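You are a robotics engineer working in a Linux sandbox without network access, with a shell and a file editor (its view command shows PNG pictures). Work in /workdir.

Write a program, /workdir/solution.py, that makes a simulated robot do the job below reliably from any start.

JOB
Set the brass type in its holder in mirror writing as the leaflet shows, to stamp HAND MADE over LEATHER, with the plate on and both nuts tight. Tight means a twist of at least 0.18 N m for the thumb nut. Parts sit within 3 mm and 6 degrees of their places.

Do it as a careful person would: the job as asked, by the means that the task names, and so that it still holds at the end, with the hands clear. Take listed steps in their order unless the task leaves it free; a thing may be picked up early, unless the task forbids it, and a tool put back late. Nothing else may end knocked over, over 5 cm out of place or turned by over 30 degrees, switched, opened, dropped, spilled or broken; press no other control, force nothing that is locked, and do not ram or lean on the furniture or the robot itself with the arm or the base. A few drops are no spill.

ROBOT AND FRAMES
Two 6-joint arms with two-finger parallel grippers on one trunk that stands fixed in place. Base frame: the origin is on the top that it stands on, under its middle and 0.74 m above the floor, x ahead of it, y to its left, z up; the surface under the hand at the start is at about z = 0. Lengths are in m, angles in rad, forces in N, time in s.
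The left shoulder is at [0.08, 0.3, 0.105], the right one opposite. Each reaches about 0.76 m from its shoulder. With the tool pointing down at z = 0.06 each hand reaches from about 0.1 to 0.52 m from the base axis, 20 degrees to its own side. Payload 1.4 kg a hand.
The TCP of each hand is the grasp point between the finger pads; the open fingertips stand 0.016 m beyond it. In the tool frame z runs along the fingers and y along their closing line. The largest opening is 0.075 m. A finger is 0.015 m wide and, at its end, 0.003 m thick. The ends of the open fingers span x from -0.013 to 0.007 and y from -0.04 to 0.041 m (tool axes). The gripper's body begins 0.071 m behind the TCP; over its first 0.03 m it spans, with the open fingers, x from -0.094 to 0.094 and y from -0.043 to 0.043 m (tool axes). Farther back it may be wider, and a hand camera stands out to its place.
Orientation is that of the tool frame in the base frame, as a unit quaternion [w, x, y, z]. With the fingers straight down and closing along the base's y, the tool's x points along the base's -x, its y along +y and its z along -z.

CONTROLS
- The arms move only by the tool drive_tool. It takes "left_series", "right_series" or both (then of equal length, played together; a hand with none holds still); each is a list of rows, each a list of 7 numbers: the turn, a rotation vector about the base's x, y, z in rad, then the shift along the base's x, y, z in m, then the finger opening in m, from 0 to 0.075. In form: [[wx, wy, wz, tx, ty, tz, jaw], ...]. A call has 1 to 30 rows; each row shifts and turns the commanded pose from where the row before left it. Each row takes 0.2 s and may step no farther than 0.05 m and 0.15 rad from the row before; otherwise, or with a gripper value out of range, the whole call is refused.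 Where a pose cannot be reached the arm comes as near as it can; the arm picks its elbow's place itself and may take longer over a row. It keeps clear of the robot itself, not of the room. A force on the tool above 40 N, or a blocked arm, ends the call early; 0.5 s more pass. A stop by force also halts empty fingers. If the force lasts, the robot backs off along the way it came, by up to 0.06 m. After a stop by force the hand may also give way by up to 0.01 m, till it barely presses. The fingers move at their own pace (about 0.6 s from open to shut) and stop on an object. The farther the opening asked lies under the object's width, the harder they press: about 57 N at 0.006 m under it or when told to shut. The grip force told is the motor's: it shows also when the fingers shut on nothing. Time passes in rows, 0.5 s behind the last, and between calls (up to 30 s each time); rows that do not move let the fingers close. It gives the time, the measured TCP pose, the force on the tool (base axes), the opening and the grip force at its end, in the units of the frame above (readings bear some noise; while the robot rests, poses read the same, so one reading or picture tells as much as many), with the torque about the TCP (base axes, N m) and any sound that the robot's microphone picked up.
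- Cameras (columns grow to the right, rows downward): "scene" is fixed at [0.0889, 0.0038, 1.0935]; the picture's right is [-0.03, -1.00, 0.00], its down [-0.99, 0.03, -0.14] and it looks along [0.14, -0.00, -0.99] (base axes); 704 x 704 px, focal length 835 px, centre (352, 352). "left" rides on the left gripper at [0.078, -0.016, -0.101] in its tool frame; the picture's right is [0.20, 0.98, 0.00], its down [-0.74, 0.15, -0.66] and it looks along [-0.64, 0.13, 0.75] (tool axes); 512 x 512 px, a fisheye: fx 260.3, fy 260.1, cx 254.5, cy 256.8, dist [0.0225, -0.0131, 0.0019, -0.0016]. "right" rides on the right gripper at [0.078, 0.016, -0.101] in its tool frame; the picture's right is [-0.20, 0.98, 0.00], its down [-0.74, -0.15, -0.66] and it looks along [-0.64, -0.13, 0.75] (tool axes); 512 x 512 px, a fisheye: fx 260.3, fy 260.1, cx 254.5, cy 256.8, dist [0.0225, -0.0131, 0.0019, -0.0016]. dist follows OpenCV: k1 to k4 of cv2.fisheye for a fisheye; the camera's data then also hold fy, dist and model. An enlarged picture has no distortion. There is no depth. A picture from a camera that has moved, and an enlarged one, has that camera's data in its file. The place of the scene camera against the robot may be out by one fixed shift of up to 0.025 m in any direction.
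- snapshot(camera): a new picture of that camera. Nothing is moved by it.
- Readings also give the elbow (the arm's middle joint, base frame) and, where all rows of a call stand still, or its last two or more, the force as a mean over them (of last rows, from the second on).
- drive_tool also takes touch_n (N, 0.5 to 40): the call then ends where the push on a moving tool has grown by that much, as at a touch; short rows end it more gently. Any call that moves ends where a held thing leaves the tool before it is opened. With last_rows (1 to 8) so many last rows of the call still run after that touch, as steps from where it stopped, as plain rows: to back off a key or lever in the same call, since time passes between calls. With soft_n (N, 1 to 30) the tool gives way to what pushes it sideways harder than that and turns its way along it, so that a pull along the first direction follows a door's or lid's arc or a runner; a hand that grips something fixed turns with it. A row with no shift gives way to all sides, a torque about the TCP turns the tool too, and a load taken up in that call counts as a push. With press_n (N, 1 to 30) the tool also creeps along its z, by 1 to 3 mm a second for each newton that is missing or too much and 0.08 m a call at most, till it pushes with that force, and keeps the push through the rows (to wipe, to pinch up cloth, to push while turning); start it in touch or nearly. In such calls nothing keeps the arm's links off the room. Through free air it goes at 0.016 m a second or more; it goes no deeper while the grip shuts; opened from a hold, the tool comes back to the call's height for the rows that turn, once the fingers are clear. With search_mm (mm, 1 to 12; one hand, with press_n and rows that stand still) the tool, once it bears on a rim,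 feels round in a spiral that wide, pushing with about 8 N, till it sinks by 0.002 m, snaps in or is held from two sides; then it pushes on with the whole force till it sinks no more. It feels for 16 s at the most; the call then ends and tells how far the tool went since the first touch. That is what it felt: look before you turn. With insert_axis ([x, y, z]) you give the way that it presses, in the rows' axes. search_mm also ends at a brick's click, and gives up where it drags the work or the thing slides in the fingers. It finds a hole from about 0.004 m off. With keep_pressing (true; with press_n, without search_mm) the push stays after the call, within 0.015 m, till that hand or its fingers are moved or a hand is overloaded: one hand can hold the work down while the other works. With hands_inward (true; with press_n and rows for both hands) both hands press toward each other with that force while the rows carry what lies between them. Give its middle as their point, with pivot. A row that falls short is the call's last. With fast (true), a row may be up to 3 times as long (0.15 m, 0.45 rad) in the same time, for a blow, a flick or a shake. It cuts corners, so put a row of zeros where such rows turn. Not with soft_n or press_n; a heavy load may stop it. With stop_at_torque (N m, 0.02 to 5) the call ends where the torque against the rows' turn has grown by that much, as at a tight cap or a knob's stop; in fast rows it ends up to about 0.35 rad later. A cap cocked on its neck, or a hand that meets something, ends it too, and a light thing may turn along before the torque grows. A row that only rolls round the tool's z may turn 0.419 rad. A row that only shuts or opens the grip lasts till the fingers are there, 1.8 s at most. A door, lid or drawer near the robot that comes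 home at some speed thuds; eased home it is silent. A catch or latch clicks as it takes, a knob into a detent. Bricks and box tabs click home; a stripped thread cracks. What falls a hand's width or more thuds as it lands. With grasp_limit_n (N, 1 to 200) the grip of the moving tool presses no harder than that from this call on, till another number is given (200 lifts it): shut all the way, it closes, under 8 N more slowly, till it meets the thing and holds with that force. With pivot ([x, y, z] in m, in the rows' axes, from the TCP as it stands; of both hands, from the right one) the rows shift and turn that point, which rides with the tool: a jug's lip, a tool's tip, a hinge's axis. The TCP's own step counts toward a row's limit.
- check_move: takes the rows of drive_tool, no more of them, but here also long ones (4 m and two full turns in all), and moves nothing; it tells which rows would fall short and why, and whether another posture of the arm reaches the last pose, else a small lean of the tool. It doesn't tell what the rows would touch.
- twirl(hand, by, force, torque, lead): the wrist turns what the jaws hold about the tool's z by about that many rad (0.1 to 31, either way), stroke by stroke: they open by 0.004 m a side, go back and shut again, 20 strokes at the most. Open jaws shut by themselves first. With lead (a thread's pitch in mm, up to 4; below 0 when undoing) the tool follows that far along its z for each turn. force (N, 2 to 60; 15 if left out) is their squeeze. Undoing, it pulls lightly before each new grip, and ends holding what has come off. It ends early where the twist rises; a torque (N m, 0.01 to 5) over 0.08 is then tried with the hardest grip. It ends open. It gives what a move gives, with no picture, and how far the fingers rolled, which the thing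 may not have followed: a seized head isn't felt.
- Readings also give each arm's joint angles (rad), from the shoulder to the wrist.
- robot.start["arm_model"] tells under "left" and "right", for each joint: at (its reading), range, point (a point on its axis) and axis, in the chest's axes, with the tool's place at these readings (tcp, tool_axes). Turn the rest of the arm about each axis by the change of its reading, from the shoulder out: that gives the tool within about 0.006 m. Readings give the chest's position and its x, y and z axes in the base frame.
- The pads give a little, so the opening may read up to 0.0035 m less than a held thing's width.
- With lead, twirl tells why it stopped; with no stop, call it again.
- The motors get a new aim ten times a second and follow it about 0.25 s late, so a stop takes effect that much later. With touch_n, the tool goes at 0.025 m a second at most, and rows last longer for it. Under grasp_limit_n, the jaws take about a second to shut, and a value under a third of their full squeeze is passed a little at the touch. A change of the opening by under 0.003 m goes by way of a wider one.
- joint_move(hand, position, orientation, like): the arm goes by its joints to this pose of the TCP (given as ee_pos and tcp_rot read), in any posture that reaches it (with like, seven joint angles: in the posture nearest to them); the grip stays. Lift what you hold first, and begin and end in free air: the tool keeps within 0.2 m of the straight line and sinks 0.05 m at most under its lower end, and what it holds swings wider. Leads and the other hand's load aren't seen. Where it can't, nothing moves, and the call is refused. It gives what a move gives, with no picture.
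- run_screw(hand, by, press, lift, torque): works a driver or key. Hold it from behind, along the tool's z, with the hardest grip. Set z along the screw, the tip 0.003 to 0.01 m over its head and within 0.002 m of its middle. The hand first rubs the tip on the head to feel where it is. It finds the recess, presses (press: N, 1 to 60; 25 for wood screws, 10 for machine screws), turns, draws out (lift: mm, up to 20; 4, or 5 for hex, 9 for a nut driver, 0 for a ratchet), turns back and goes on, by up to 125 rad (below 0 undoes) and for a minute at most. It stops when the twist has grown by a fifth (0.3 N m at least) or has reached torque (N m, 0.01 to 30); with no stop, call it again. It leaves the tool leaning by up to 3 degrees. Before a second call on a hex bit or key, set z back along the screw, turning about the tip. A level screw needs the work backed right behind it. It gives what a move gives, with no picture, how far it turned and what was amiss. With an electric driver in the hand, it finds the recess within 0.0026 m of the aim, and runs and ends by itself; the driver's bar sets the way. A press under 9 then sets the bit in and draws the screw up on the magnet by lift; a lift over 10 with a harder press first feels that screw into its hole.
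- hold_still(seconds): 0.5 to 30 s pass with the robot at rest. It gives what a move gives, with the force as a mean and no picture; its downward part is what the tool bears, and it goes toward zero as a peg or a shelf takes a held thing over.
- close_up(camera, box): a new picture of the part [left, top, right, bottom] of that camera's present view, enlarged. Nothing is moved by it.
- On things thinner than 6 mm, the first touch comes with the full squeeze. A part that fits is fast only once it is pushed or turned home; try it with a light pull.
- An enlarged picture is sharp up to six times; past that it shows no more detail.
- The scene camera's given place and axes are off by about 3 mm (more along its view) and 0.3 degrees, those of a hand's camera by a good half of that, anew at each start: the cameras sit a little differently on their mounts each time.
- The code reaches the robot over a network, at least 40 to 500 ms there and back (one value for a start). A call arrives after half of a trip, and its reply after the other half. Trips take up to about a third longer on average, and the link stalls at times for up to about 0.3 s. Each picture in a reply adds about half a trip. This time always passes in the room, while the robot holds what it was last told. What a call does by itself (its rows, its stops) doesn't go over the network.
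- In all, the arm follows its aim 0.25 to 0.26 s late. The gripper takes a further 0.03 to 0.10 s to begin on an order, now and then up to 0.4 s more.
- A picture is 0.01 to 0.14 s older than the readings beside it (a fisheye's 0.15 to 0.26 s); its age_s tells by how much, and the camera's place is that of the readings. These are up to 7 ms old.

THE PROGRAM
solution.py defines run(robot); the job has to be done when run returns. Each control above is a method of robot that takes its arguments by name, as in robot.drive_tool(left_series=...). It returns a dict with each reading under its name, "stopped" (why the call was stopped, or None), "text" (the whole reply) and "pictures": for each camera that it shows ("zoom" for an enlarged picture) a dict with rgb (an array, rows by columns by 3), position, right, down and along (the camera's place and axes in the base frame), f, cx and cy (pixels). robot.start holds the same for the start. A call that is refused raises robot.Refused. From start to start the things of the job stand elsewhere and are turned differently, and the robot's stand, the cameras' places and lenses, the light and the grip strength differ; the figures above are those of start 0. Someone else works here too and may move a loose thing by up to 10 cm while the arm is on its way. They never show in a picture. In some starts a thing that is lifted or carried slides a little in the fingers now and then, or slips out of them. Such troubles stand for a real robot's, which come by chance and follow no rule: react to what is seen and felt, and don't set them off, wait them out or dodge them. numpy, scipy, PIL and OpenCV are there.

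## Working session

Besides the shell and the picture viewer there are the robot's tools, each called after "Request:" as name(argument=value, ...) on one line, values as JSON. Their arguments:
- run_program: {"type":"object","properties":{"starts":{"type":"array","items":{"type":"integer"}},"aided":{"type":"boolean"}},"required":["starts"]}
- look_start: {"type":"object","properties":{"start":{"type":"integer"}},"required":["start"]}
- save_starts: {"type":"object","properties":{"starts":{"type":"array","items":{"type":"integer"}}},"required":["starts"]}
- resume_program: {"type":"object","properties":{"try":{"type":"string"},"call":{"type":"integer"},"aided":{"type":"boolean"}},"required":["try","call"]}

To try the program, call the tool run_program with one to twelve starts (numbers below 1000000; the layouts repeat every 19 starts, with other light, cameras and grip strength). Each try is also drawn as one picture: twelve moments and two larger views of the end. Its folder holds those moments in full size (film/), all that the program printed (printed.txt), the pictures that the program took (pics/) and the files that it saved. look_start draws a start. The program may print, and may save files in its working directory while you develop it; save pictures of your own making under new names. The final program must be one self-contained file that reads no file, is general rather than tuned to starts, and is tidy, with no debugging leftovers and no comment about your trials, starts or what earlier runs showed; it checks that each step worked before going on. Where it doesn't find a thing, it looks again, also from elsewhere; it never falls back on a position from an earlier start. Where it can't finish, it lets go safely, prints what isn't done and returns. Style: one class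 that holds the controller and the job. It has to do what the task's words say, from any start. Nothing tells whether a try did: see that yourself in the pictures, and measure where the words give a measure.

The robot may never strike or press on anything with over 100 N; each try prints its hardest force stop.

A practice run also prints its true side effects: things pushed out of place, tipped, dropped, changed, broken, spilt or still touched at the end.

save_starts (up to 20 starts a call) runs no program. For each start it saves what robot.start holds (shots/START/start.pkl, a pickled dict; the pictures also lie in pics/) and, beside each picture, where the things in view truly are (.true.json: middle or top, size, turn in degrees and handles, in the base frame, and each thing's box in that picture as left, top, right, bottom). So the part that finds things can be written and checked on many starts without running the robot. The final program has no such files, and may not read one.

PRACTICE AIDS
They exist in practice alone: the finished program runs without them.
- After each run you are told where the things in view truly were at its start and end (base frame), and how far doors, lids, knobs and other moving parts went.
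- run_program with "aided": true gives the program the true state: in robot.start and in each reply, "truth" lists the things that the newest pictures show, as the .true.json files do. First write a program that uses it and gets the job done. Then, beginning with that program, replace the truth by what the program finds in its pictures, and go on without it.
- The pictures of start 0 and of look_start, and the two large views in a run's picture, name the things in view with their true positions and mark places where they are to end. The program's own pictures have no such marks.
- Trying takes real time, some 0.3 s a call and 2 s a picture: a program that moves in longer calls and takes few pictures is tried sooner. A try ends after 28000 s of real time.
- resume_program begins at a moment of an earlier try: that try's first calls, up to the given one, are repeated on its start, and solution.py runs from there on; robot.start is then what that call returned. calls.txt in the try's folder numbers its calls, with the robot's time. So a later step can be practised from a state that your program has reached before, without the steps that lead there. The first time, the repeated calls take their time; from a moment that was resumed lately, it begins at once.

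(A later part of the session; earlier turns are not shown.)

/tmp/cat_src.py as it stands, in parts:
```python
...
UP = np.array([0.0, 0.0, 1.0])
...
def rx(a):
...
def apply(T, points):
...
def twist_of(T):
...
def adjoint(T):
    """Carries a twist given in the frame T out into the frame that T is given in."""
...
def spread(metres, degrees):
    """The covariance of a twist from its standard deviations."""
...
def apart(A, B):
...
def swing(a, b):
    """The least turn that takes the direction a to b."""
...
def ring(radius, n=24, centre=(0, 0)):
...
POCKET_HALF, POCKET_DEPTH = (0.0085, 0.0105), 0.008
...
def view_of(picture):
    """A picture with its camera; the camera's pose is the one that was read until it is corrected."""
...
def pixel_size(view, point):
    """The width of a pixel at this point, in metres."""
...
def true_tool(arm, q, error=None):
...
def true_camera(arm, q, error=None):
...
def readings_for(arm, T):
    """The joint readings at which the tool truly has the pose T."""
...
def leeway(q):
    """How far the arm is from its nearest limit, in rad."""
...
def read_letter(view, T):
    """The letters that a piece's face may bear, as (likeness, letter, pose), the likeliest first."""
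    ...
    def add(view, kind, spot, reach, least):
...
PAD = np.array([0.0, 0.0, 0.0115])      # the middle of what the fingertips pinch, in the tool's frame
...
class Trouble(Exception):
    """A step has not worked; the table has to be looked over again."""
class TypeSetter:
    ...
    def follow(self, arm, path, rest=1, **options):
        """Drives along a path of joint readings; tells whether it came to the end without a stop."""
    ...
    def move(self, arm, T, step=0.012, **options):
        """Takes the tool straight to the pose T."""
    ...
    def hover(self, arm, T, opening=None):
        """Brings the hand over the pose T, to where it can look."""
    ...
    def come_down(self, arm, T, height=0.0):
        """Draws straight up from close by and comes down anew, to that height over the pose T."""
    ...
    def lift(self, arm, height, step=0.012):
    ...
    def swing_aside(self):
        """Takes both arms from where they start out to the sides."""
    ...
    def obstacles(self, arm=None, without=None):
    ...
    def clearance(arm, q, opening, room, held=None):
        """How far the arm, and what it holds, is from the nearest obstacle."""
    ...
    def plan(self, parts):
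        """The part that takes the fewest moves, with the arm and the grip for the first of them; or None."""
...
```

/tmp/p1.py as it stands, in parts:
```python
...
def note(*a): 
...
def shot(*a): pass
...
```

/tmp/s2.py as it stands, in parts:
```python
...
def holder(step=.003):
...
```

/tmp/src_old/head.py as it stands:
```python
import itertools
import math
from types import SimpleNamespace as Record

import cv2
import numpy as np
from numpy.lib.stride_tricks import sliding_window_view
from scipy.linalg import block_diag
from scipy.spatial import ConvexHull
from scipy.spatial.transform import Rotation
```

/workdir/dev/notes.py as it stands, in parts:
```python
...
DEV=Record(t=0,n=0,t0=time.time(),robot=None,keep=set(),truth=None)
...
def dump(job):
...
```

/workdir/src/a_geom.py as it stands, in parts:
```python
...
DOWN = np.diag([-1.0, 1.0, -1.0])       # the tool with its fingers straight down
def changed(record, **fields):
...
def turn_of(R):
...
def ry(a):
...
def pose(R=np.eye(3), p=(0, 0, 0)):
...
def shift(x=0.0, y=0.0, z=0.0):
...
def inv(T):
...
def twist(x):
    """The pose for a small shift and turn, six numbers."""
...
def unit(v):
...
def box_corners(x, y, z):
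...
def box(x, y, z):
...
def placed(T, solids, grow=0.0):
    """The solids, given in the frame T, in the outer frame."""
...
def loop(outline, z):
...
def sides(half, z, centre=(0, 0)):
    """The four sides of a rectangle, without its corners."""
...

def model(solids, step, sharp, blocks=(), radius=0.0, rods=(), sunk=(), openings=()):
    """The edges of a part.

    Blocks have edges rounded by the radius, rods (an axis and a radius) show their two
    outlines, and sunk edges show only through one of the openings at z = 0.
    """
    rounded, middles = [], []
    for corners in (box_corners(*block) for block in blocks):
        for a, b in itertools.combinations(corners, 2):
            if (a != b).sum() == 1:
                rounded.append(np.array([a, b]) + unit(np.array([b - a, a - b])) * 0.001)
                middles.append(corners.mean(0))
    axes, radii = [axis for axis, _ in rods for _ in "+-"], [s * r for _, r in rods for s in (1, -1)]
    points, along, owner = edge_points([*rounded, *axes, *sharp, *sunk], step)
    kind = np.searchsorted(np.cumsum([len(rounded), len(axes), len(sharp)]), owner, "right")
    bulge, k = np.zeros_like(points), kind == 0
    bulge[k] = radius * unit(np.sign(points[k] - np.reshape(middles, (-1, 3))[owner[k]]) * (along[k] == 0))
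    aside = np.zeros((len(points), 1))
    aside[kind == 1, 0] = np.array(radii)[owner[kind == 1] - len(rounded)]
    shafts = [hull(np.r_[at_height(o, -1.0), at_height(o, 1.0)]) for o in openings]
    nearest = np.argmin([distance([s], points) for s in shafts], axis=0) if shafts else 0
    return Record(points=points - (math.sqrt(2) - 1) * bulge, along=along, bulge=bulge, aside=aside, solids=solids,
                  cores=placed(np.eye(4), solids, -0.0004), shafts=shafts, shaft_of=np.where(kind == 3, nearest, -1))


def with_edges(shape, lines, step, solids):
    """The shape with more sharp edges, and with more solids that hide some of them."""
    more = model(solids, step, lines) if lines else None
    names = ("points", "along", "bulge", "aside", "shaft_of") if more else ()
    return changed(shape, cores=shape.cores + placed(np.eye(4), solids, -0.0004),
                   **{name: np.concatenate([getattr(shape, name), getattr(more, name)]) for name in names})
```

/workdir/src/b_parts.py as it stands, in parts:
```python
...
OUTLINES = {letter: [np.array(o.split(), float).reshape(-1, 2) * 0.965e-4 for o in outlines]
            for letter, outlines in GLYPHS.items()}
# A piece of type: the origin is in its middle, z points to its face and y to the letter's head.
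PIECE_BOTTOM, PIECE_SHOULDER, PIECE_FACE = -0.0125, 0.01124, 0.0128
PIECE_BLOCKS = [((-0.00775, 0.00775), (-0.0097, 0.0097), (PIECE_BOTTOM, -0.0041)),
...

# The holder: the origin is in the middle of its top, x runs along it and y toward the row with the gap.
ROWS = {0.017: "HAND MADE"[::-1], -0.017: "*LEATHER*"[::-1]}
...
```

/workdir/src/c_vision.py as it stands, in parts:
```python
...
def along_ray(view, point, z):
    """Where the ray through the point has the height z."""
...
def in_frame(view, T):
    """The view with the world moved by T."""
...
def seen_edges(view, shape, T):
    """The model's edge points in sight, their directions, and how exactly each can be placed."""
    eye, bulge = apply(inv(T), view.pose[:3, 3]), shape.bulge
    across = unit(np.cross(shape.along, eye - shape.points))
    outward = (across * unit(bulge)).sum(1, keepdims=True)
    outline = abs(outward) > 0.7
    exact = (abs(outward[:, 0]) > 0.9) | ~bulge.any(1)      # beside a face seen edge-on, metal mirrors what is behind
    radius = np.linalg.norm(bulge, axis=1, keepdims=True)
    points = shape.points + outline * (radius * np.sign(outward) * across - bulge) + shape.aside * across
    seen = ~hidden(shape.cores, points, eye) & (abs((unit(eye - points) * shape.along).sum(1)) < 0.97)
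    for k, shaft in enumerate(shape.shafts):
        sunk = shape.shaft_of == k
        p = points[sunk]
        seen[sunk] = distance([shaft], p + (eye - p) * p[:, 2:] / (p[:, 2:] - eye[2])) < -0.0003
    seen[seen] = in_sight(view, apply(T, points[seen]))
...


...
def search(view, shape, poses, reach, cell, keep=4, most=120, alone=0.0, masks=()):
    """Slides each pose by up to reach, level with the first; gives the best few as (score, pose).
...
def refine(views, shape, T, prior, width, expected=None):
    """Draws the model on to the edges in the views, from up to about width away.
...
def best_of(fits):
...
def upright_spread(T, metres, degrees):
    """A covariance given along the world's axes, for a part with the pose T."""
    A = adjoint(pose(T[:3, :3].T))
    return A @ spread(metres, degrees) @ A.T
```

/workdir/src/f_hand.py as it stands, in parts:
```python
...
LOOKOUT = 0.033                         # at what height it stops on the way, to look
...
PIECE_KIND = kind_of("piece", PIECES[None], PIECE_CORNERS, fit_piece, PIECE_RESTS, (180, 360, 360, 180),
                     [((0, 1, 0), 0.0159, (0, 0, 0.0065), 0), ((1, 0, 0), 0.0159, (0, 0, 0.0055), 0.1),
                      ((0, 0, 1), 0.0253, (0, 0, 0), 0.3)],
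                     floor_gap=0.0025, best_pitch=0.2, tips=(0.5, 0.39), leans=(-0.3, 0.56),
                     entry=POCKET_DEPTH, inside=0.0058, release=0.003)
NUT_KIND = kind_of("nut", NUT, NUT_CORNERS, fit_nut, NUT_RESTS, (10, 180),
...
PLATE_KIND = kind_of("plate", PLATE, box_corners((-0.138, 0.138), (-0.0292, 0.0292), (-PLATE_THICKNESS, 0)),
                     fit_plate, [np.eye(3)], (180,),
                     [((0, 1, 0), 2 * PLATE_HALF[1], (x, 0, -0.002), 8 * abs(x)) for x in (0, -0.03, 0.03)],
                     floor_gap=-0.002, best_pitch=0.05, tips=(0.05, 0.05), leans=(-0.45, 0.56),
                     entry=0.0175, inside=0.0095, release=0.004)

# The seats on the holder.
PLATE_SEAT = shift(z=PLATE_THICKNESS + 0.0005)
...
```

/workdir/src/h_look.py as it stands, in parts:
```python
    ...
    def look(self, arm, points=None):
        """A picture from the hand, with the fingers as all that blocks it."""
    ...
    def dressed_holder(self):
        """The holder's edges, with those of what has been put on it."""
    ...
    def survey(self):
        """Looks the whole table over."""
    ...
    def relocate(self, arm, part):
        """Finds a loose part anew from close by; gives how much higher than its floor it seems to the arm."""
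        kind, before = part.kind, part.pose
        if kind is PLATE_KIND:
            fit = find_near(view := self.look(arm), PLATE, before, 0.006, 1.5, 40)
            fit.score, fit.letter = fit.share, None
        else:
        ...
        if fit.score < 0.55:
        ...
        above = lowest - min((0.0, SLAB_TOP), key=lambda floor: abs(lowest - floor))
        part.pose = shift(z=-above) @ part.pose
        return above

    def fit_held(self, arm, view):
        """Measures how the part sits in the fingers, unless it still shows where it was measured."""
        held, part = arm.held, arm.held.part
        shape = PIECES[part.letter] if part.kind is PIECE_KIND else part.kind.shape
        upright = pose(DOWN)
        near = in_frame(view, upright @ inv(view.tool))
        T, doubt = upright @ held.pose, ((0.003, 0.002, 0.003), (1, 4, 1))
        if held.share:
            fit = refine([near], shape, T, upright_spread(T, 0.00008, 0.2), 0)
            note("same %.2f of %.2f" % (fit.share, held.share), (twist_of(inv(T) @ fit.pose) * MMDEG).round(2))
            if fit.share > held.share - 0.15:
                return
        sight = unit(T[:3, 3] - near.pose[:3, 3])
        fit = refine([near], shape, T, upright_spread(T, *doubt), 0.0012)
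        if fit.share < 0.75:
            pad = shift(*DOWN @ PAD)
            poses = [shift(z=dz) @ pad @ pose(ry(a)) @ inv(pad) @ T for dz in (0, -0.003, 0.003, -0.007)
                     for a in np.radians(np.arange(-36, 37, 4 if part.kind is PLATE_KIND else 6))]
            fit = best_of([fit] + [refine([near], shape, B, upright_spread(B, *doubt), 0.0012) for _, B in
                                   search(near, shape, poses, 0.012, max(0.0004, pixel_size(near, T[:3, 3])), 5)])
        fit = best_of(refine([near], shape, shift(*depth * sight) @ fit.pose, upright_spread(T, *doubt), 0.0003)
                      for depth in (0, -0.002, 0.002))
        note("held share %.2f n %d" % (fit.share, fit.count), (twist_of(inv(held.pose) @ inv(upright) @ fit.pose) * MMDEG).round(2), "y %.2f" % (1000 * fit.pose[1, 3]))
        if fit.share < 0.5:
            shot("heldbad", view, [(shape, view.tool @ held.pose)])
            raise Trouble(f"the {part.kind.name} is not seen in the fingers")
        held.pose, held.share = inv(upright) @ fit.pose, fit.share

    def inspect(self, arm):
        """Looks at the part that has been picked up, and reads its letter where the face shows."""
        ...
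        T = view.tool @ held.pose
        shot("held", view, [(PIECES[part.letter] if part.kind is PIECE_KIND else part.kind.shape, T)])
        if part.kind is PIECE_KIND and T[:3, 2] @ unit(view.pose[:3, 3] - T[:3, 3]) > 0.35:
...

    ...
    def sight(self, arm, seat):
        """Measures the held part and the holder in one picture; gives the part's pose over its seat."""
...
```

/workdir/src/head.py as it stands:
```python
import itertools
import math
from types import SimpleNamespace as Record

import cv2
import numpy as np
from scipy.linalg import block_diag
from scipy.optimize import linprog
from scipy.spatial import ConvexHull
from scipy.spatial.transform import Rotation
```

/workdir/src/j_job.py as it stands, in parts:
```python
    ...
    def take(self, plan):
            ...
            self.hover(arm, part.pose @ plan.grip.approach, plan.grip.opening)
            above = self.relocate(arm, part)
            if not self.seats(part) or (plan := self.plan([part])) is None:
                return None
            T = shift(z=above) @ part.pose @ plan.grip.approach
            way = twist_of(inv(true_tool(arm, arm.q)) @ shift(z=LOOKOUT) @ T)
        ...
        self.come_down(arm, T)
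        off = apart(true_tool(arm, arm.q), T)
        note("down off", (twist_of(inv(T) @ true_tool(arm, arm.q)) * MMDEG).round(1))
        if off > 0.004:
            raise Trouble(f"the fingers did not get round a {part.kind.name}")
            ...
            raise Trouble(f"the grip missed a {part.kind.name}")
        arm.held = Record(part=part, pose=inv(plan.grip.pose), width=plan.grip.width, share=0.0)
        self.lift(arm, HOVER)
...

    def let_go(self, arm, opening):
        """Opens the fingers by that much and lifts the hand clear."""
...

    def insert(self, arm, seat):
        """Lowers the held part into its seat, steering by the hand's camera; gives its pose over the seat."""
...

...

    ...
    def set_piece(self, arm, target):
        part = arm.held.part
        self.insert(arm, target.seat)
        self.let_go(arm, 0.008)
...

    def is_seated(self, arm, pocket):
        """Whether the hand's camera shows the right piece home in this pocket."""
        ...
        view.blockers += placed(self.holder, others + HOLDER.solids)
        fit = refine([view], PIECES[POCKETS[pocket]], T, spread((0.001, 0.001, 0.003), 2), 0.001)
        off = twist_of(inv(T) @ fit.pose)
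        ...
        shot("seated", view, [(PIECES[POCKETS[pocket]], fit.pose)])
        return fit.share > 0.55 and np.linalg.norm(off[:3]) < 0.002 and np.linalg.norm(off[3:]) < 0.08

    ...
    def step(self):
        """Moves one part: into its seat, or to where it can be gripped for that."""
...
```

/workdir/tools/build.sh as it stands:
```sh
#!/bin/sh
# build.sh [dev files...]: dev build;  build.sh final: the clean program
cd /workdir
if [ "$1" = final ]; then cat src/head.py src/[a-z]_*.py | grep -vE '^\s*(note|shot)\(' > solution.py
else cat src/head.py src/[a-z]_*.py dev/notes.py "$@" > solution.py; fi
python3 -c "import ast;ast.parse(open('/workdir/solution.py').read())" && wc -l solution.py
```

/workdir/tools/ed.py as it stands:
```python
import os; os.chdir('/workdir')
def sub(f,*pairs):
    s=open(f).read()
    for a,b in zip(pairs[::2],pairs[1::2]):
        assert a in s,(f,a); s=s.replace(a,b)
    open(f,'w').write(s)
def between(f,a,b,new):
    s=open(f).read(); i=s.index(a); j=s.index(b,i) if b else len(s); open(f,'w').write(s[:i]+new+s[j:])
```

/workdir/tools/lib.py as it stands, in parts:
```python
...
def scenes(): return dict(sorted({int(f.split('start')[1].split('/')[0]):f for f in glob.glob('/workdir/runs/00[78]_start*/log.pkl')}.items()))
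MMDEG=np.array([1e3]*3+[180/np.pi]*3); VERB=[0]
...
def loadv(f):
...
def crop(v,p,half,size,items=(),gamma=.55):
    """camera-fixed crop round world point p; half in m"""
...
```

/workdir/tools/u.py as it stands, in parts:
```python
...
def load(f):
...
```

View /tmp/m.png

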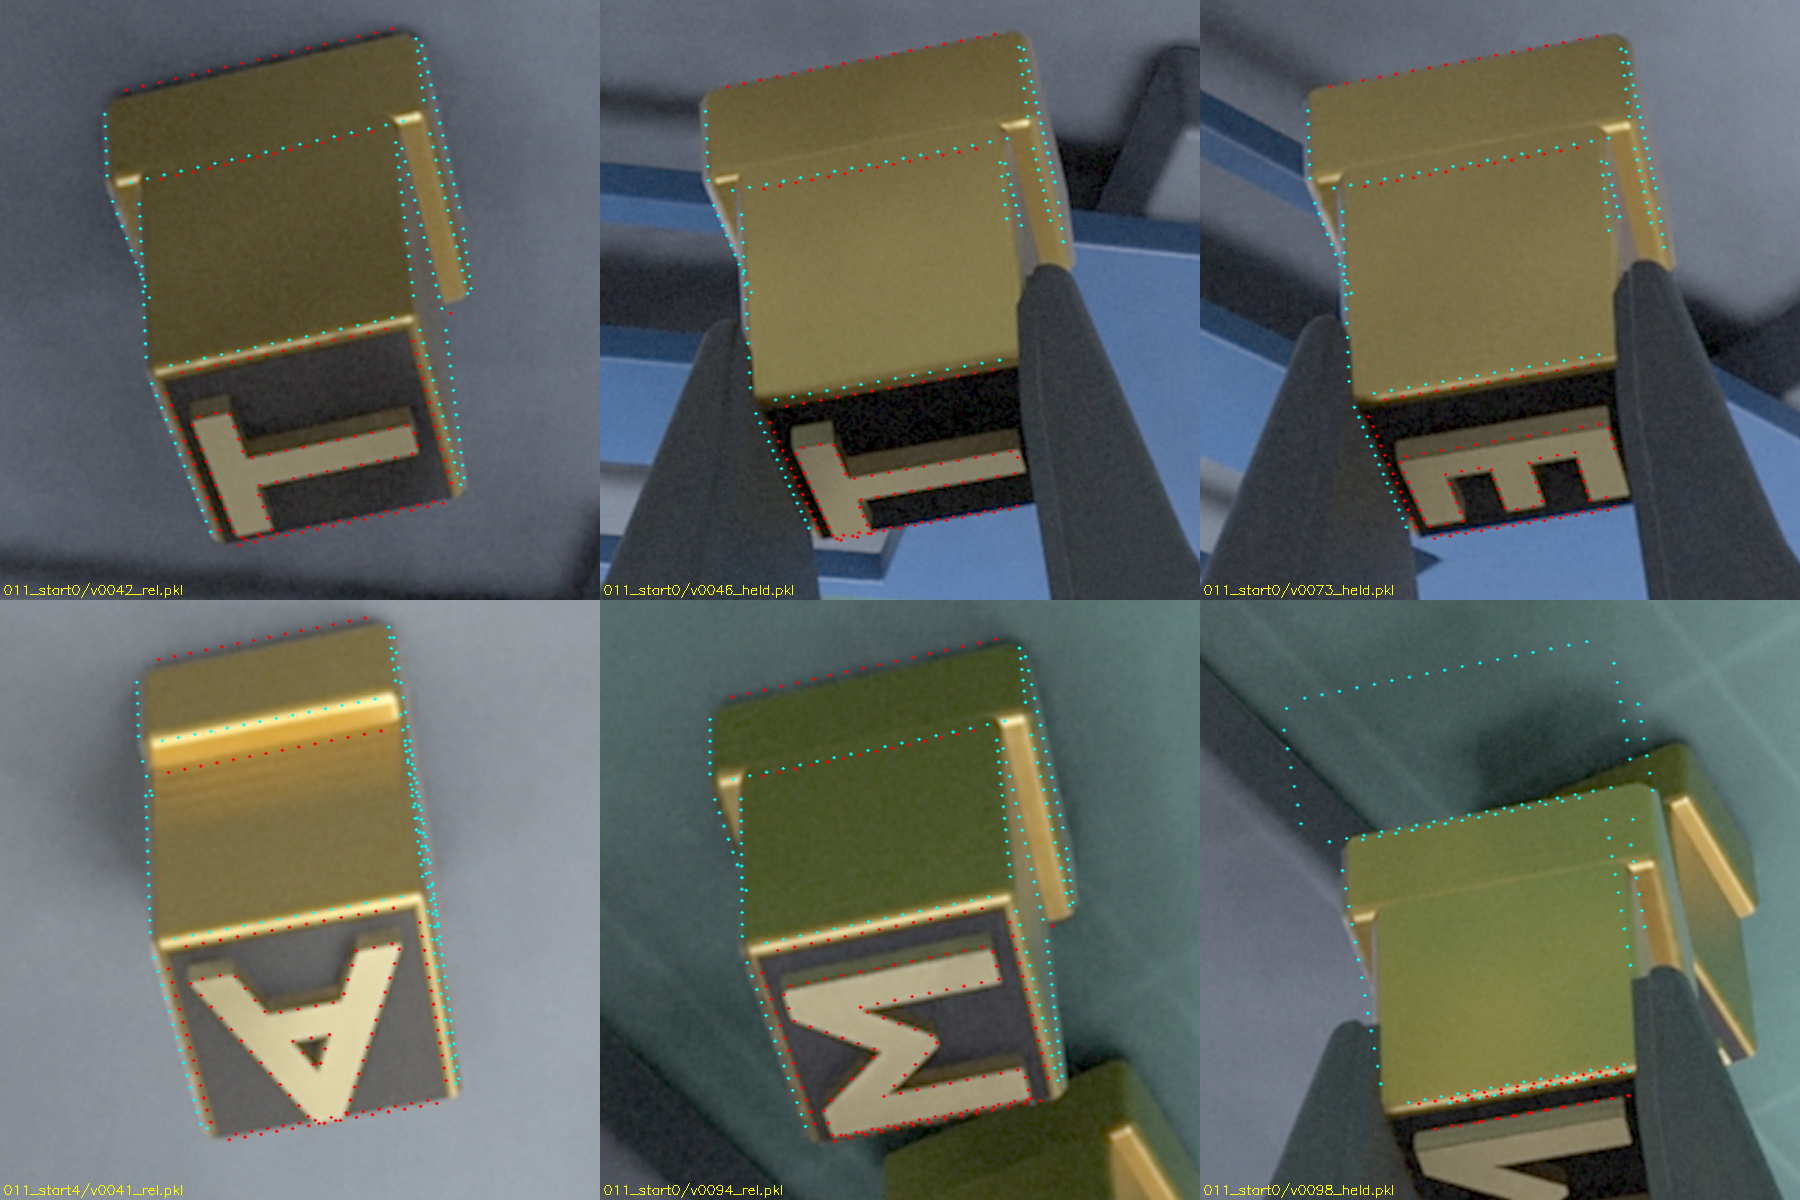

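```bash
cd /workdir && grep -n "^9[2-9] \|^10[0-9] " runs/011_start0/log.txt | cut -c1-170 | head -14; cat > /tmp/h4.py <<'E'
exec(open('/workdir/tools/lib.py').read())
# noise level (median peak strength) in different kinds of views
import glob
fs=['runs/011_start0/v0042_rel.pkl','runs/011_start0/v0046_held.pkl','runs/011_start4/v0045_held.pkl','runs/011_start4/v0049_sight.pkl','runs/011_start0/v0050_sight.pkl']
def noise(img):
    p=(img[0:-3]+img[1:-2]+img[2:-1]+img[3:])/4
    rise=np.linalg.norm(p[:,1:]-p[:,:-1],axis=2); s=rise/np.sqrt(p[:,1:].max(2)+10)
    pk=(s[:,1:-1]>=s[:,:-2])&(s[:,1:-1]>s[:,2:]); return np.percentile(s[:,1:-1][pk],[25,50,75,90]).round(2)
for f in fs:
    v,Ts=loadv(f); print(f,v.rgb.shape,'px %.3f'%(1e3*pixel_size(v,Ts[0][:3,3])),noise(v.smooth),noise(cv2.GaussianBlur(cv2.resize(v.rgb.astype(np.float32),None,fx=.5,fy=.5,interpolation=cv2.INTER_AREA),(0,0),.7)))
for k,f in scenes().items():
    d=pickle.load(open(f,'rb')); print(k,noise(view_of(d['tiles'][3][2]).smooth),noise(view_of(d['start']['pictures']['left']).smooth),noise(view_of(d['start']['pictures']['right']).smooth))
E
python3 /tmp/h4.py
```

```text
139:92 205/305 holder share 0.81 384 [-0.72 -0.08  0.07 -0.36  0.28  0.03]
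140:92 205/305 seated E share 0.94 [ 1.26  0.04  1.28 -0.24 -0.1   0.15] E 0.98
141:92 205/305 take M right moves 1 cost 0.41 [ 0.2   -0.229  0.012] tool pitch 14 side 0 head -113
142:92 205/305 travel right 6 least 0.013
143:94 208/311 relocate M M score 0.95 [ 1.3  0.1  2.5  0.5 -0.3  0.1]
144:95 211/313 down off [ 2.  -0.8 -0.8 -0.2  0.1  0.1]
145:96 213/316 width 14.8 of 15.9
146:98 214/321 held share 0.89 n 209 [  5.05  -0.65  -4.53   0.13 -40.52  -0.  ] y 0.65
147:98 214/321 stage 0 [ 0.171 -0.105  0.013] tip 8 pitch 47 side 0 head 180
148:98 214/321 travel right 20 least 0.014
149:99 221/329 Traceback (most recent call last):
runs/011_start0/v0042_rel.pkl (512, 512, 3) px 0.150 [0.1  0.14 0.22 0.38] [0.08 0.13 0.23 0.67]
runs/011_start0/v0046_held.pkl (512, 512, 3) px 0.122 [0.1  0.14 0.21 0.34] [0.08 0.12 0.21 0.56]
runs/011_start4/v0045_held.pkl (512, 512, 3) px 0.136 [0.08 0.11 0.16 0.26] [0.06 0.09 0.14 0.43]
runs/011_start4/v0049_sight.pkl (512, 512, 3) px 0.168 [0.08 0.12 0.19 0.45] [0.07 0.11 0.26 1.17]
runs/011_start0/v0050_sight.pkl (512, 512, 3) px 0.172 [0.09 0.14 0.21 0.4 ] [0.1  0.16 0.3  1.07]
0 [0.06 0.09 0.13 0.31] [0.12 0.19 0.32 0.82] [0.09 0.14 0.26 1.35]
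1 [0.09 0.13 0.2  0.44] [0.15 0.23 0.37 0.8 ] [0.08 0.13 0.23 0.71]
2 [0.06 0.08 0.13 0.38] [0.14 0.21 0.36 0.98] [0.13 0.21 0.36 1.15]
3 [0.08 0.12 0.24 0.79] [0.07 0.11 0.21 0.61] [0.08 0.13 0.25 1.08]
4 [0.05 0.08 0.14 0.52] [0.14 0.22 0.36 0.79] [0.09 0.14 0.25 1.23]
5 [0.04 0.06 0.11 0.41] [0.07 0.12 0.25 0.94] [0.1  0.16 0.29 1.33]
6 [0.1  0.14 0.21 0.5 ] [0.12 0.19 0.33 0.88] [0.09 0.14 0.25 0.84]
7 [0.05 0.08 0.14 0.48] [0.07 0.11 0.23 1.15] [0.13 0.19 0.32 0.83]
8 [0.06 0.09 0.13 0.32] [0.05 0.09 0.22 1.17] [0.08 0.12 0.23 0.85]
9 [0.11 0.15 0.22 0.4 ] [0.07 0.12 0.23 0.75] [0.1  0.17 0.34 1.79]
10 [0.12 0.17 0.25 0.48] [0.08 0.13 0.24 0.68] [0.06 0.11 0.26 2.09]
12 [0.11 0.16 0.28 0.72] [0.13 0.2  0.32 0.68] [0.08 0.12 0.24 1.54]
13 [0.13 0.2  0.33 0.61] [0.11 0.18 0.32 1.04] [0.11 0.17 0.29 1.  ]
15 [0.07 0.1  0.15 0.37] [0.15 0.23 0.37 0.74] [0.1  0.15 0.26 0.77]
16 [0.04 0.06 0.09 0.27] [0.06 0.1  0.21 1.33] [0.09 0.14 0.26 0.78]
18 [0.04 0.06 0.17 0.61] [0.1  0.15 0.28 0.65] [0.16 0.24 0.39 1.08]
```

```bash
cd /workdir && python3 - <<'E'
exec(open('/workdir/tools/ed.py').read())
sub('src/a_geom.py','''def model(solids, step, sharp, blocks=(), radius=0.0, rods=(), sunk=(), openings=()):
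    """The edges of a part.

    Blocks have edges rounded by the radius, rods (an axis and a radius) show their two
    outlines, and sunk edges show only through one of the openings at z = 0.
    """''','''def model(solids, step, sharp, blocks=(), radius=0.0, rods=(), sunk=(), openings=(), drawn=()):
    """The edges of a part.

    Blocks have edges rounded by the radius, rods (an axis and a radius) show their two outlines,
    sunk edges show only through one of the openings at z = 0, and drawn ones only from well above.
    """''','''[*rounded, *axes, *sharp, *sunk], step)
    kind = np.searchsorted(np.cumsum([len(rounded), len(axes), len(sharp)]), owner, "right")
''','''[*rounded, *axes, *sharp, *sunk, *drawn], step)
    kind = np.searchsorted(np.cumsum([len(rounded), len(axes), len(sharp), len(sunk)]), owner, "right")
''','''                  cores=placed(np.eye(4), solids, -0.0004), shafts=shafts, shaft_of=np.where(kind == 3, nearest, -1))

''','''                  cores=placed(np.eye(4), solids, -0.0004), shafts=shafts, shaft_of=np.where(kind == 3, nearest, -1),
                  drawn=kind == 4)


PER_POINT = ("points", "along", "bulge", "aside", "shaft_of", "drawn")


def without_edges(shape, unwanted):
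    return changed(shape, **{name: getattr(shape, name)[~unwanted(shape.points)] for name in PER_POINT})

''','''    names = ("points", "along", "bulge", "aside", "shaft_of") if more else ()
''','''    names = PER_POINT if more else ()
''')
sub('src/c_vision.py','''    for k, shaft in enumerate(shape.shafts):''','''    seen &= ~shape.drawn | (unit(eye - points)[:, 2] > 0.2)
    for k, shaft in enumerate(shape.shafts):''')
between('src/b_parts.py','PIECE_BOTTOM, PIECE_SHOULDER','# The holder:','''PIECE_BOTTOM, PIECE_FLANGE, PIECE_SHOULDER, PIECE_FACE = -0.0125, -0.0048, 0.01124, 0.0128
PIECE_BLOCKS = [((-0.00775, 0.00775), (-0.0097, 0.0097), (PIECE_BOTTOM, PIECE_FLANGE)),
                ((-0.0078, 0.0078), (-0.0078, 0.0078), (PIECE_FLANGE, PIECE_SHOULDER))]
PIECE_CORNERS = np.vstack([box_corners(*block) for block in PIECE_BLOCKS])
PIECES = {letter: without_edges(model([box(*block) for block in PIECE_BLOCKS], 0.001, [], PIECE_BLOCKS, 0.00062,
                                      drawn=sides((0.0071, 0.0071), PIECE_SHOULDER) + [loop(o, PIECE_FACE) for o in outlines]),
                                lambda p: (abs(p[:, 2] - PIECE_FLANGE) < 0.0005) & (abs(p[:, 1]) < 0.007) & (abs(p[:, 0]) > 0.007))
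          for letter, outlines in {**OUTLINES, None: []}.items()}

''')
E
cat > /tmp/h1.py <<'E'
exec(open('/workdir/tools/lib.py').read())
ims=[]
for f,L,a0 in [('runs/011_start0/v0046_held.pkl','T',0),('runs/011_start0/v0073_held.pkl','E',0),('runs/011_start0/v0098_held.pkl','M',1),('runs/011_start4/v0045_held.pkl','A',0),('runs/013_start0/v0048_held.pkl','T',0),('runs/010_start0/v0134_held.pkl',None,0)]:
    v,Ts=loadv(f); T0=Ts[0]; L=L or read_letter(v,T0)[0][1]
    if a0: T0=T0@inv(twist(np.array([5.05,-.65,-4.53,0,-40.52,0])/MMDEG))
    up=pose(DOWN); near=in_frame(v,up@inv(v.tool)); T=up@inv(v.tool)@T0
    print(f,L,'piece in tool',(T[:3,3]*1e3).round(1),'z axis',T[:3,2].round(2))
    res=[]; sight=unit(T[:3,3]-near.pose[:3,3]); pad=shift(*DOWN@PAD)
    poses=[shift(z=dz) @ pad @ pose(ry(a)) @ inv(pad) @ T for dz in (0, -0.003, 0.003, -0.007) for a in np.radians(np.arange(-36, 37, 6))]
    for B in [shift(*d*sight)@T for d in (0,.003,-.003,.006)]+[B for _,B in search(near,PIECES[L],poses,.012,.0004,6)]:
        fit=refine([near],PIECES[L],B,upright_spread(B,(0.003,0.002,0.003),(1,4,1)),0.0012)
        d=fit.pose@inv(T)
        res.append((round(fit.share,3),fit.count,np.degrees(turn_of(d[:3,:3]))[1].round(1),((fit.pose-T)[:3,3]*1e3).round(1),fit.pose))
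    for r in res: print('   ',*r[:4])
    ims.append(crop(near,T[:3,3],.02,500,[(PIECES[L],max(res,key=lambda r:r[0])[4])]))
cv2.imwrite('/tmp/m.png',np.vstack([np.hstack(ims[:3]),np.hstack(ims[3:])]))
E
python3 /tmp/h1.py
```

```text
runs/011_start0/v0046_held.pkl T piece in tool [ -0.6   0.3 -20.7] z axis [0.35 0.   0.94]
    0.979 220 -0.0 [-0. -0.  0.]
    0.975 219 0.0 [ 0.  -0.  -0.1]
    0.975 220 -0.0 [-0.   0.   0.1]
    0.968 219 0.1 [ 0.1 -0.  -0.1]
    0.975 220 0.0 [-0. -0. -0.]
    0.976 219 0.1 [ 0.1 -0.  -0.1]
    0.975 220 -0.1 [-0.1  0.   0.1]
    0.818 223 19.7 [-1.4  0.8  3.3]
    0.968 219 0.1 [ 0.1 -0.  -0.1]
    0.698 233 6.6 [  5.7  -2.1 -10.9]
runs/011_start0/v0073_held.pkl E piece in tool [ -0.7   0.5 -19.9] z axis [0.32 0.   0.95]
    0.898 228 0.0 [ 0. -0. -0.]
    0.897 228 0.0 [ 0.  -0.  -0.1]
    0.893 229 -0.0 [-0.  -0.   0.1]
    0.901 228 0.1 [ 0.1 -0.1 -0.2]
    0.895 228 1.6 [ 0.3 -0.1 -0.4]
    0.884 229 -0.0 [-0.   0.   0.1]
    0.903 228 1.8 [ 0.4 -0.1 -0.6]
    0.903 228 1.7 [ 0.3 -0.1 -0.5]
    0.898 228 1.6 [ 0.3 -0.1 -0.4]
    0.898 228 1.8 [ 0.5 -0.2 -0.8]
runs/011_start0/v0098_held.pkl M piece in tool [ -1.6   0.  -17.8] z axis [0.25 0.   0.97]
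    0.619 241 1.2 [ 1.2  0.6 -1.8]
    0.653 237 0.3 [ 2.9  0.4 -4. ]
    0.631 251 2.4 [-1.5  0.9  1.6]
    0.659 235 0.4 [ 3.4  0.3 -4.7]
    0.901 228 -2.1 [ 2.3  0.7 -0.8]
    0.864 230 -0.5 [ 2.9  0.5 -1.8]
    0.755 230 0.5 [ 3.9  0.2 -3.5]
    0.879 231 -2.5 [1.8 0.9 0. ]
    0.832 239 0.6 [0.5 1.1 1.3]
    0.777 229 0.4 [ 3.8  0.1 -3.3]
runs/011_start4/v0045_held.pkl A piece in tool [ -2.2   1.3 -14.8] z axis [0.25 0.   0.97]
    0.897 223 -1.3 [ 1.5 -0.1 -1.6]
    0.901 223 -1.3 [ 1.5 -0.2 -1.7]
    0.897 223 -1.3 [ 1.4 -0.1 -1.5]
    0.904 222 -1.3 [ 1.6 -0.2 -1.8]
    0.9 223 -1.3 [ 1.5 -0.2 -1.7]
    0.897 223 -1.3 [ 1.5 -0.1 -1.6]
    0.897 223 -1.3 [ 1.5 -0.1 -1.6]
    0.898 223 -1.4 [ 1.4 -0.1 -1.5]
    0.821 218 -0.4 [ 3.6 -0.7 -4.4]
    0.867 217 -2.2 [ 2.8 -0.5 -3.3]
runs/013_start0/v0048_held.pkl T piece in tool [ -0.9   0.2 -20.5] z axis [0.36 0.01 0.93]
    0.969 220 0.0 [ 0. -0. -0.]
    0.964 220 0.1 [ 0.1 -0.  -0.1]
    0.955 220 -0.0 [-0. -0.  0.]
    0.959 220 0.1 [ 0.1 -0.1 -0.2]
    0.964 220 0.0 [ 0. -0. -0.]
    0.964 220 0.1 [ 0.1 -0.  -0.1]
    0.96 220 -0.0 [-0.   0.   0.1]
    0.977 222 -2.1 [-0.5  0.2  0.8]
    0.959 220 0.1 [ 0.1 -0.  -0.2]
    0.811 225 19.6 [-1.5  0.9  3.4]
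runs/010_start0/v0134_held.pkl E piece in tool [  0.8   0.3 -20.5] z axis [0.35 0.01 0.94]
    0.895 221 -1.6 [-1.5  0.3  2.5]
    0.874 219 0.1 [-1.1  0.2  1.9]
    0.869 219 -0.0 [-1.2  0.3  2.1]
    0.751 222 0.5 [ 0.7 -0.4 -1.4]
    0.869 219 0.0 [-1.1  0.3  2. ]
    0.865 219 -0.1 [-1.2  0.3  2.2]
    0.87 219 0.1 [-1.   0.2  1.9]
    0.895 221 -1.7 [-1.5  0.4  2.6]
    0.84 221 8.6 [-0.7  0.2  1.9]
    0.836 221 8.7 [-0.7  0.2  1.8]
```

View /tmp/m.png

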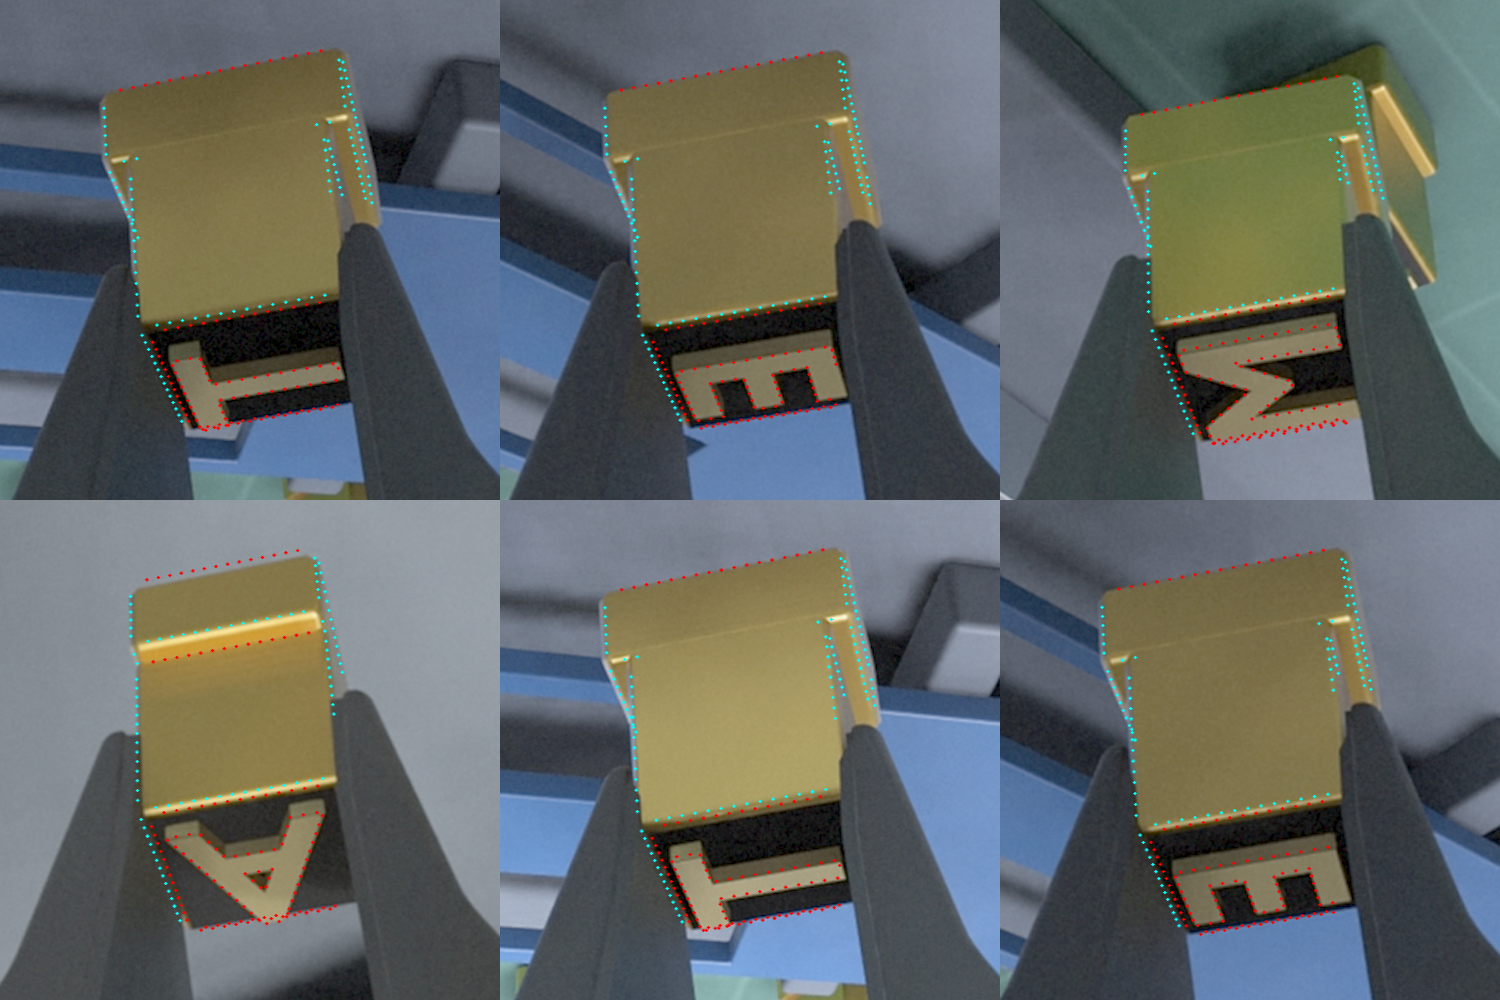

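```bash
cd /workdir && python3 - <<'E'
exec(open('/workdir/tools/ed.py').read())
sub('src/c_vision.py','''    A = adjoint(pose(T[:3, :3].T))
    return A @ spread(metres, degrees) @ A.T
''','''    A = adjoint(pose(T[:3, :3].T))
    return A @ spread(metres, degrees) @ A.T


def sighted_spread(view, T, across, along, degrees):
    """A covariance given across and along the line of sight, for a part with the pose T."""
    A = adjoint(pose(T[:3, :3].T @ swing(UP, unit(view.pose[:3, 3] - T[:3, 3]))))
    return A @ spread((across, across, along), degrees) @ A.T
''')
sub('src/h_look.py','''"""Finds a loose part anew from close by; gives how much higher than its floor it seems to the arm."""''','''"""Finds a loose part anew from close by."""''',
'''        if kind is PLATE_KIND:
            return 0.0
''','''        if kind is PLATE_KIND:
            return
''','''        part.pose = shift(z=-above) @ part.pose
        return above
''','''        part.pose = pose(part.pose[:3, :3], along_ray(view, part.pose[:3, 3], part.pose[2, 3] - above))
        note("above %.1f" % (above * 1000), "moved", ((part.pose - before)[:3, 3] * 1000).round(1))
''')
between('src/h_look.py','    def fit_held','    def inspect','''    def fit_held(self, arm, view):
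        """Measures how the part sits in the fingers, unless it still shows where it was measured."""
        held, kind = arm.held, arm.held.part.kind
        shape, upright, pad = shape_of(held.part), pose(DOWN), shift(*DOWN @ PAD)
        near, T = in_frame(view, upright @ inv(view.tool)), upright @ held.pose
        if held.share:
            fit = refine([near], shape, T, spread(0.00008, 0.2), 0)
            note("same %.2f of %.2f" % (fit.share, held.share), (twist_of(inv(T) @ fit.pose) * MMDEG).round(2))
            if fit.share > held.share - 0.13:
                return
        cell, doubt = max(0.0004, pixel_size(near, T[:3, 3])), sighted_spread(near, T, 0.003, 0.0002, 0.3)
        fit = best_of(refine([near], shape, B, doubt, 0.0008, T) for _, B in [(0, T), *search(near, shape, [T], 0.004, cell, 1)])
        note("held near %.2f" % fit.share)
        if fit.share < 0.82:
            poses = [shift(z=dz) @ pad @ pose(ry(a)) @ inv(pad) @ T for dz in (0, -0.003, 0.003, -0.007)
                     for a in np.radians(np.arange(-45, 46, 3 if kind is PLATE_KIND else 5))]
            slid = best_of(refine([near], shape, B, upright_spread(B, (0.003, 0.002, 0.003), (1, 4, 1)), 0.0012)
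                           for _, B in search(near, shape, poses, 0.012, cell, 8))
            fit = slid if slid.share > fit.share + 0.06 else fit
        note("held share %.2f n %d" % (fit.share, fit.count), (twist_of(inv(held.pose) @ inv(upright) @ fit.pose) * MMDEG).round(2), "y %.2f" % (1000 * fit.pose[1, 3]))
        if fit.share < 0.5:
            shot("heldbad", view, [(shape, view.tool @ held.pose)])
            raise Trouble(f"the {kind.name} is not seen in the fingers")
        held.pose, held.share = inv(upright) @ fit.pose, fit.share

''')
sub('src/h_look.py','(PIECES[part.letter] if part.kind is PIECE_KIND else part.kind.shape, T)','(shape_of(part), T)')
sub('src/f_hand.py','''# The seats on the holder.''','''

def shape_of(part):
    return PIECES[part.letter] if part.kind is PIECE_KIND else part.kind.shape


# A piece is eased into its pocket by one corner. Each step: how far toward that corner along x and y,
# how high over the seat, and what share of the full lean.
EASING = [(-0.001, -0.0015, 0.012, 0.5), (-0.002, -0.003, 0.012, 1), (-0.002, -0.003, 0.009, 1), (-0.002, -0.003, 0.006, 1),
          (0.0, -0.001, 0.006, 1), (0.0015, 0.001, 0.006, 1), (0.003, 0.003, 0.006, 1), (0.005, 0.005, 0.006, 1),
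          (0.005, 0.005, 0.006, 1), (0.004, 0.004, 0.005, 0.67), (0.0033, 0.0033, 0.004, 0.33), (0.0025, 0.0025, 0.0025, 0),
          (0, 0, 0.001, 0)]


def eased(seat, corner, x, y, z, lean):
    """A piece's pose on the holder at one step of EASING toward the corner (the signs of x and y)."""
    foot = shift(*seat[:3, 3]) @ shift(z=PIECE_BOTTOM)
    R = rx(-0.14 * lean * corner[1]) @ ry(0.12 * lean * corner[0])
    return foot @ pose(R, (x * corner[0], y * corner[1], z)) @ inv(foot) @ seat


# The seats on the holder.''')
sub('src/f_hand.py','entry=POCKET_DEPTH, inside=0.0058, release=0.003)','entry=POCKET_DEPTH, inside=0.0045, release=0.003)')
sub('src/f_hand.py','''entry=0.0175, inside=0.0095, release=0.004)

''','''entry=0.0175, inside=0.0095, release=0.004)
''')
sub('src/j_job.py','''            above = self.relocate(arm, part)
''','''            self.relocate(arm, part)
''','T = shift(z=above) @ part.pose @ plan.grip.approach','T = part.pose @ plan.grip.approach',
'''        off = apart(true_tool(arm, arm.q), T)
''','''        off = twist_of(inv(true_tool(arm, arm.q)) @ T)
''','if off > 0.004:','if np.linalg.norm(off[:3]) > 0.0045:',
'pose=inv(plan.grip.pose), width','pose=twist(off * (1, 0, 1, 0, 1, 0)) @ inv(plan.grip.pose), width')
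between('src/j_job.py','    def insert','    def is_seated','''    def ease_in(self, arm, seat):
        """Dips one corner of the held piece into its pocket, slides it up to the walls there and rights it."""
        room, grip = self.obstacles(arm), arm.held.pose

        def readings(T):
            return readings_for(arm, self.holder @ T @ inv(grip))

        def freedom(corner):
            q = readings(eased(seat, corner, 0, 0, 0.007, 1))
            return min(self.clearance(arm, q, arm.width, room), 0.04 * leeway(q))

        corners = sorted(itertools.product((1, -1), repeat=2), key=freedom, reverse=True)
        corners = [corner for corner in corners if freedom(corner) > -0.001] or corners[:1]
        self.hover(arm, self.holder @ seat @ inv(grip))
        misjudged = np.eye(4)
        for attempt in range(5):
            self.sight(arm, seat)
            arm.aim, grip = arm.q, misjudged @ arm.held.pose
            self.come_down(arm, self.holder @ seat @ inv(grip), POCKET_DEPTH + 0.004)
            over = inv(self.holder @ seat) @ true_tool(arm, arm.q) @ grip
            note("over", (twist_of(over) * MMDEG).round(1), corners[attempt % len(corners)], "%.4f" % freedom(corners[attempt % len(corners)]))
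            if over[2, 3] < POCKET_DEPTH + 0.0075:
                arm.aim = (arm.aim + arm.q) / 2
                self.follow(arm, [readings(eased(seat, corners[attempt % len(corners)], *step)) for step in EASING])
                T = true_tool(arm, arm.q) @ grip
                over = inv(self.holder @ seat) @ T
                note("eased", (twist_of(over) * MMDEG).round(1))
                if over[2, 3] < PIECE_KIND.inside and abs(over[:2, 3]).max() < 0.0035:
                    return
                shot("blocked", self.look(arm, T[:3, 3] + box_corners(*[(-0.025, 0.025)] * 3)), [(shape_of(arm.held.part), T), (self.dressed_holder(), self.holder)])
                if abs(high := over[2, 3] - POCKET_DEPTH + 0.0005) < 0.004:     # it stands on the rim, which gives its distance
                    eye = changed(arm.lens, pose=true_camera(arm, arm.q))
                    T = pose(T[:3, :3], along_ray(eye, T[:3, 3], T[2, 3] - high))
                    misjudged = inv(true_tool(arm, arm.q)) @ T @ inv(arm.held.pose)
            self.lift(arm, LOOKOUT - over[2, 3] + 0.004, 0.008)
        raise Trouble("a piece does not go into its pocket")

    def lower_on(self, arm, seat):
        """Lowers the held plate or nut over the studs, steering by the hand's camera."""
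        kind = arm.held.part.kind
        feet = kind.corners[kind.corners[:, 2] < kind.corners[:, 2].min() + 1e-4]

        def seated():
            return self.holder @ seat @ inv(arm.held.pose)

        self.hover(arm, seated())
        self.sight(arm, seat)
        arm.aim, pushes = arm.q, 0
        for attempt in range(14):
            aside = np.r_[np.zeros((2, 2)), ring(0.0012, 6)[[0, 3, 1, 4, 2, 5]]][pushes % 8]
            self.come_down(arm, self.holder @ shift(*aside) @ inv(self.holder) @ seated(), kind.entry + 0.003)
            over = self.sight(arm, seat)
            miss = abs(apply(seat @ over, feet) - apply(seat, feet) - (*aside, 0))[:, :2].max()
            note("over", (twist_of(over) * MMDEG).round(2), "miss %.2f" % (miss * 1000))
            arm.aim = (arm.aim + arm.q) / 2
            if miss > 0.001 + 0.0001 * attempt:
                continue
            self.move(arm, shift(*self.holder[:3, 2] * (kind.release - over[2, 3])) @ true_tool(arm, arm.aim), step=0.003)
            over, pushes = self.sight(arm, seat), pushes + 1
            note("pushed", (twist_of(over) * MMDEG).round(2))
            if over[2, 3] < kind.inside and abs(over[:2, 3]).max() < 0.002:
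                return
        raise Trouble(f"a {kind.name} does not go on")

    def set_piece(self, arm, target):
        part = arm.held.part
        self.ease_in(arm, target.seat)
        self.let_go(arm, 0.008)
        self.parts = [other for other in self.parts if other is not part]
        self.filled.add(target.place)
        if not self.is_seated(arm, target.place):
            self.filled.remove(target.place)
            raise Trouble("a piece is not home in its pocket")

''')
sub('src/j_job.py','self.insert(arm, target.seat)','self.lower_on(arm, target.seat)',
'spread((0.001, 0.001, 0.003), 2), 0.001)','spread((0.002, 0.002, 0.0001), 1), 0.001)',
'np.linalg.norm(off[:3]) < 0.002 and','abs(off[:3]).max() < 0.0018 and')
E
cat > dev/pieces.py <<'E'
DEV.keep={'sight','seated','held','rel','blocked'}
def main(job):
    if 'BLOB' not in globals(): job.swing_aside(); job.survey()
    for _ in range(40):
        if len(job.filled)==17: break
        job.step()
    dump(job)
E
sed -n 95,112p src/f_hand.py; sh tools/build.sh dev/pieces.py; cat tools/p1.py
```

```text
    kind.grips = [grips_on(kind, R) for R in rests]
    return kind


# Heights over a part's seat: at entry it first meets the holder, at inside it is surely in, at release it is let go.
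# Tipped about its x or y by up to tips, it falls on to its base. The hand seats it at one of the pitches between leans.
PIECE_KIND = kind_of("piece", PIECES[None], PIECE_CORNERS, fit_piece, PIECE_RESTS, (180, 360, 360, 180),
                     [((0, 1, 0), 0.0159, (0, 0, 0.0065), 0), ((1, 0, 0), 0.0159, (0, 0, 0.0055), 0.1),
                      ((0, 0, 1), 0.0253, (0, 0, 0), 0.3)],
                     floor_gap=0.0025, best_pitch=0.2, tips=(0.5, 0.39), leans=(-0.3, 0.56),
                     entry=POCKET_DEPTH, inside=0.0045, release=0.003)
NUT_KIND = kind_of("nut", NUT, NUT_CORNERS, fit_nut, NUT_RESTS, (10, 180),
                   [((*xy, 0), 2 * NUT_RADIUS, (0, 0, 0), 0) for xy in ring(1, 12)[:6]]
                   + [((0, 0, 1), 2 * NUT_HALF, (0, 0, 0), 0.3)],
                   floor_gap=0.003, best_pitch=0.0, tips=(0.7, 0.7), leans=(-0.08, 0.08),
                   entry=0.0085, inside=0.0095, release=0.006)
PLATE_KIND = kind_of("plate", PLATE, box_corners((-0.138, 0.138), (-0.0292, 0.0292), (-PLATE_THICKNESS, 0)),
                     fit_plate, [np.eye(3)], (180,),
1869 solution.py
import sys; sys.path.insert(0,'/workdir/tools')
from lib import *
class Fake:
    def __init__(s,L): s.start=L['start']; s.L=L
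    def snapshot(s,camera): return s.L['snap']
    def close_up(s,camera,box):
        c=np.array([box[0]+box[2],box[1]+box[3]])/2; v=view_of(s.L['snap']['pictures']['scene'])
        def mid(t): 
            w=view_of(t[2]); return (w.size/2-w.centre)/w.focal*v.focal+v.centre
        return {'pictures':{'zoom':min(s.L['tiles'],key=lambda t:np.linalg.norm(mid(t)-c))[2]}}
for s,fn in scenes().items():
    if str(s) not in sys.argv[1:]: continue
    L=pickle.load(open(fn,'rb')); job=TypeSetter(Fake(L)); job.take_readings(L['park'])
    for a in job.arms: a.parked=a.calibrated=True
    job.sweep=lambda v:None
    job.survey()
    pickle.dump(dict(slab=job.slab,leaflet=job.leaflet,holder=job.holder,plate=job.plate.pose,parts=[(p.kind.name,p.pose,p.letter) for p in job.parts]),open(f'/tmp/lay{s}.pkl','wb')); print(s,job.missing(),np.degrees(math.atan2(job.holder[1,0],job.holder[0,0])).round(),flush=True)
```

```bash
cd /workdir && python3 - <<'E'
exec(open('/workdir/tools/ed.py').read())
sub('src/j_job.py','self.lift(arm, LOOKOUT - over[2, 3] + 0.004, 0.008)','self.lift(arm, LOOKOUT - (inv(self.holder @ seat) @ true_tool(arm, arm.aim) @ grip)[2, 3], 0.008)')
E
sh tools/build.sh dev/pieces.py
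```

```text
1869 solution.py
```

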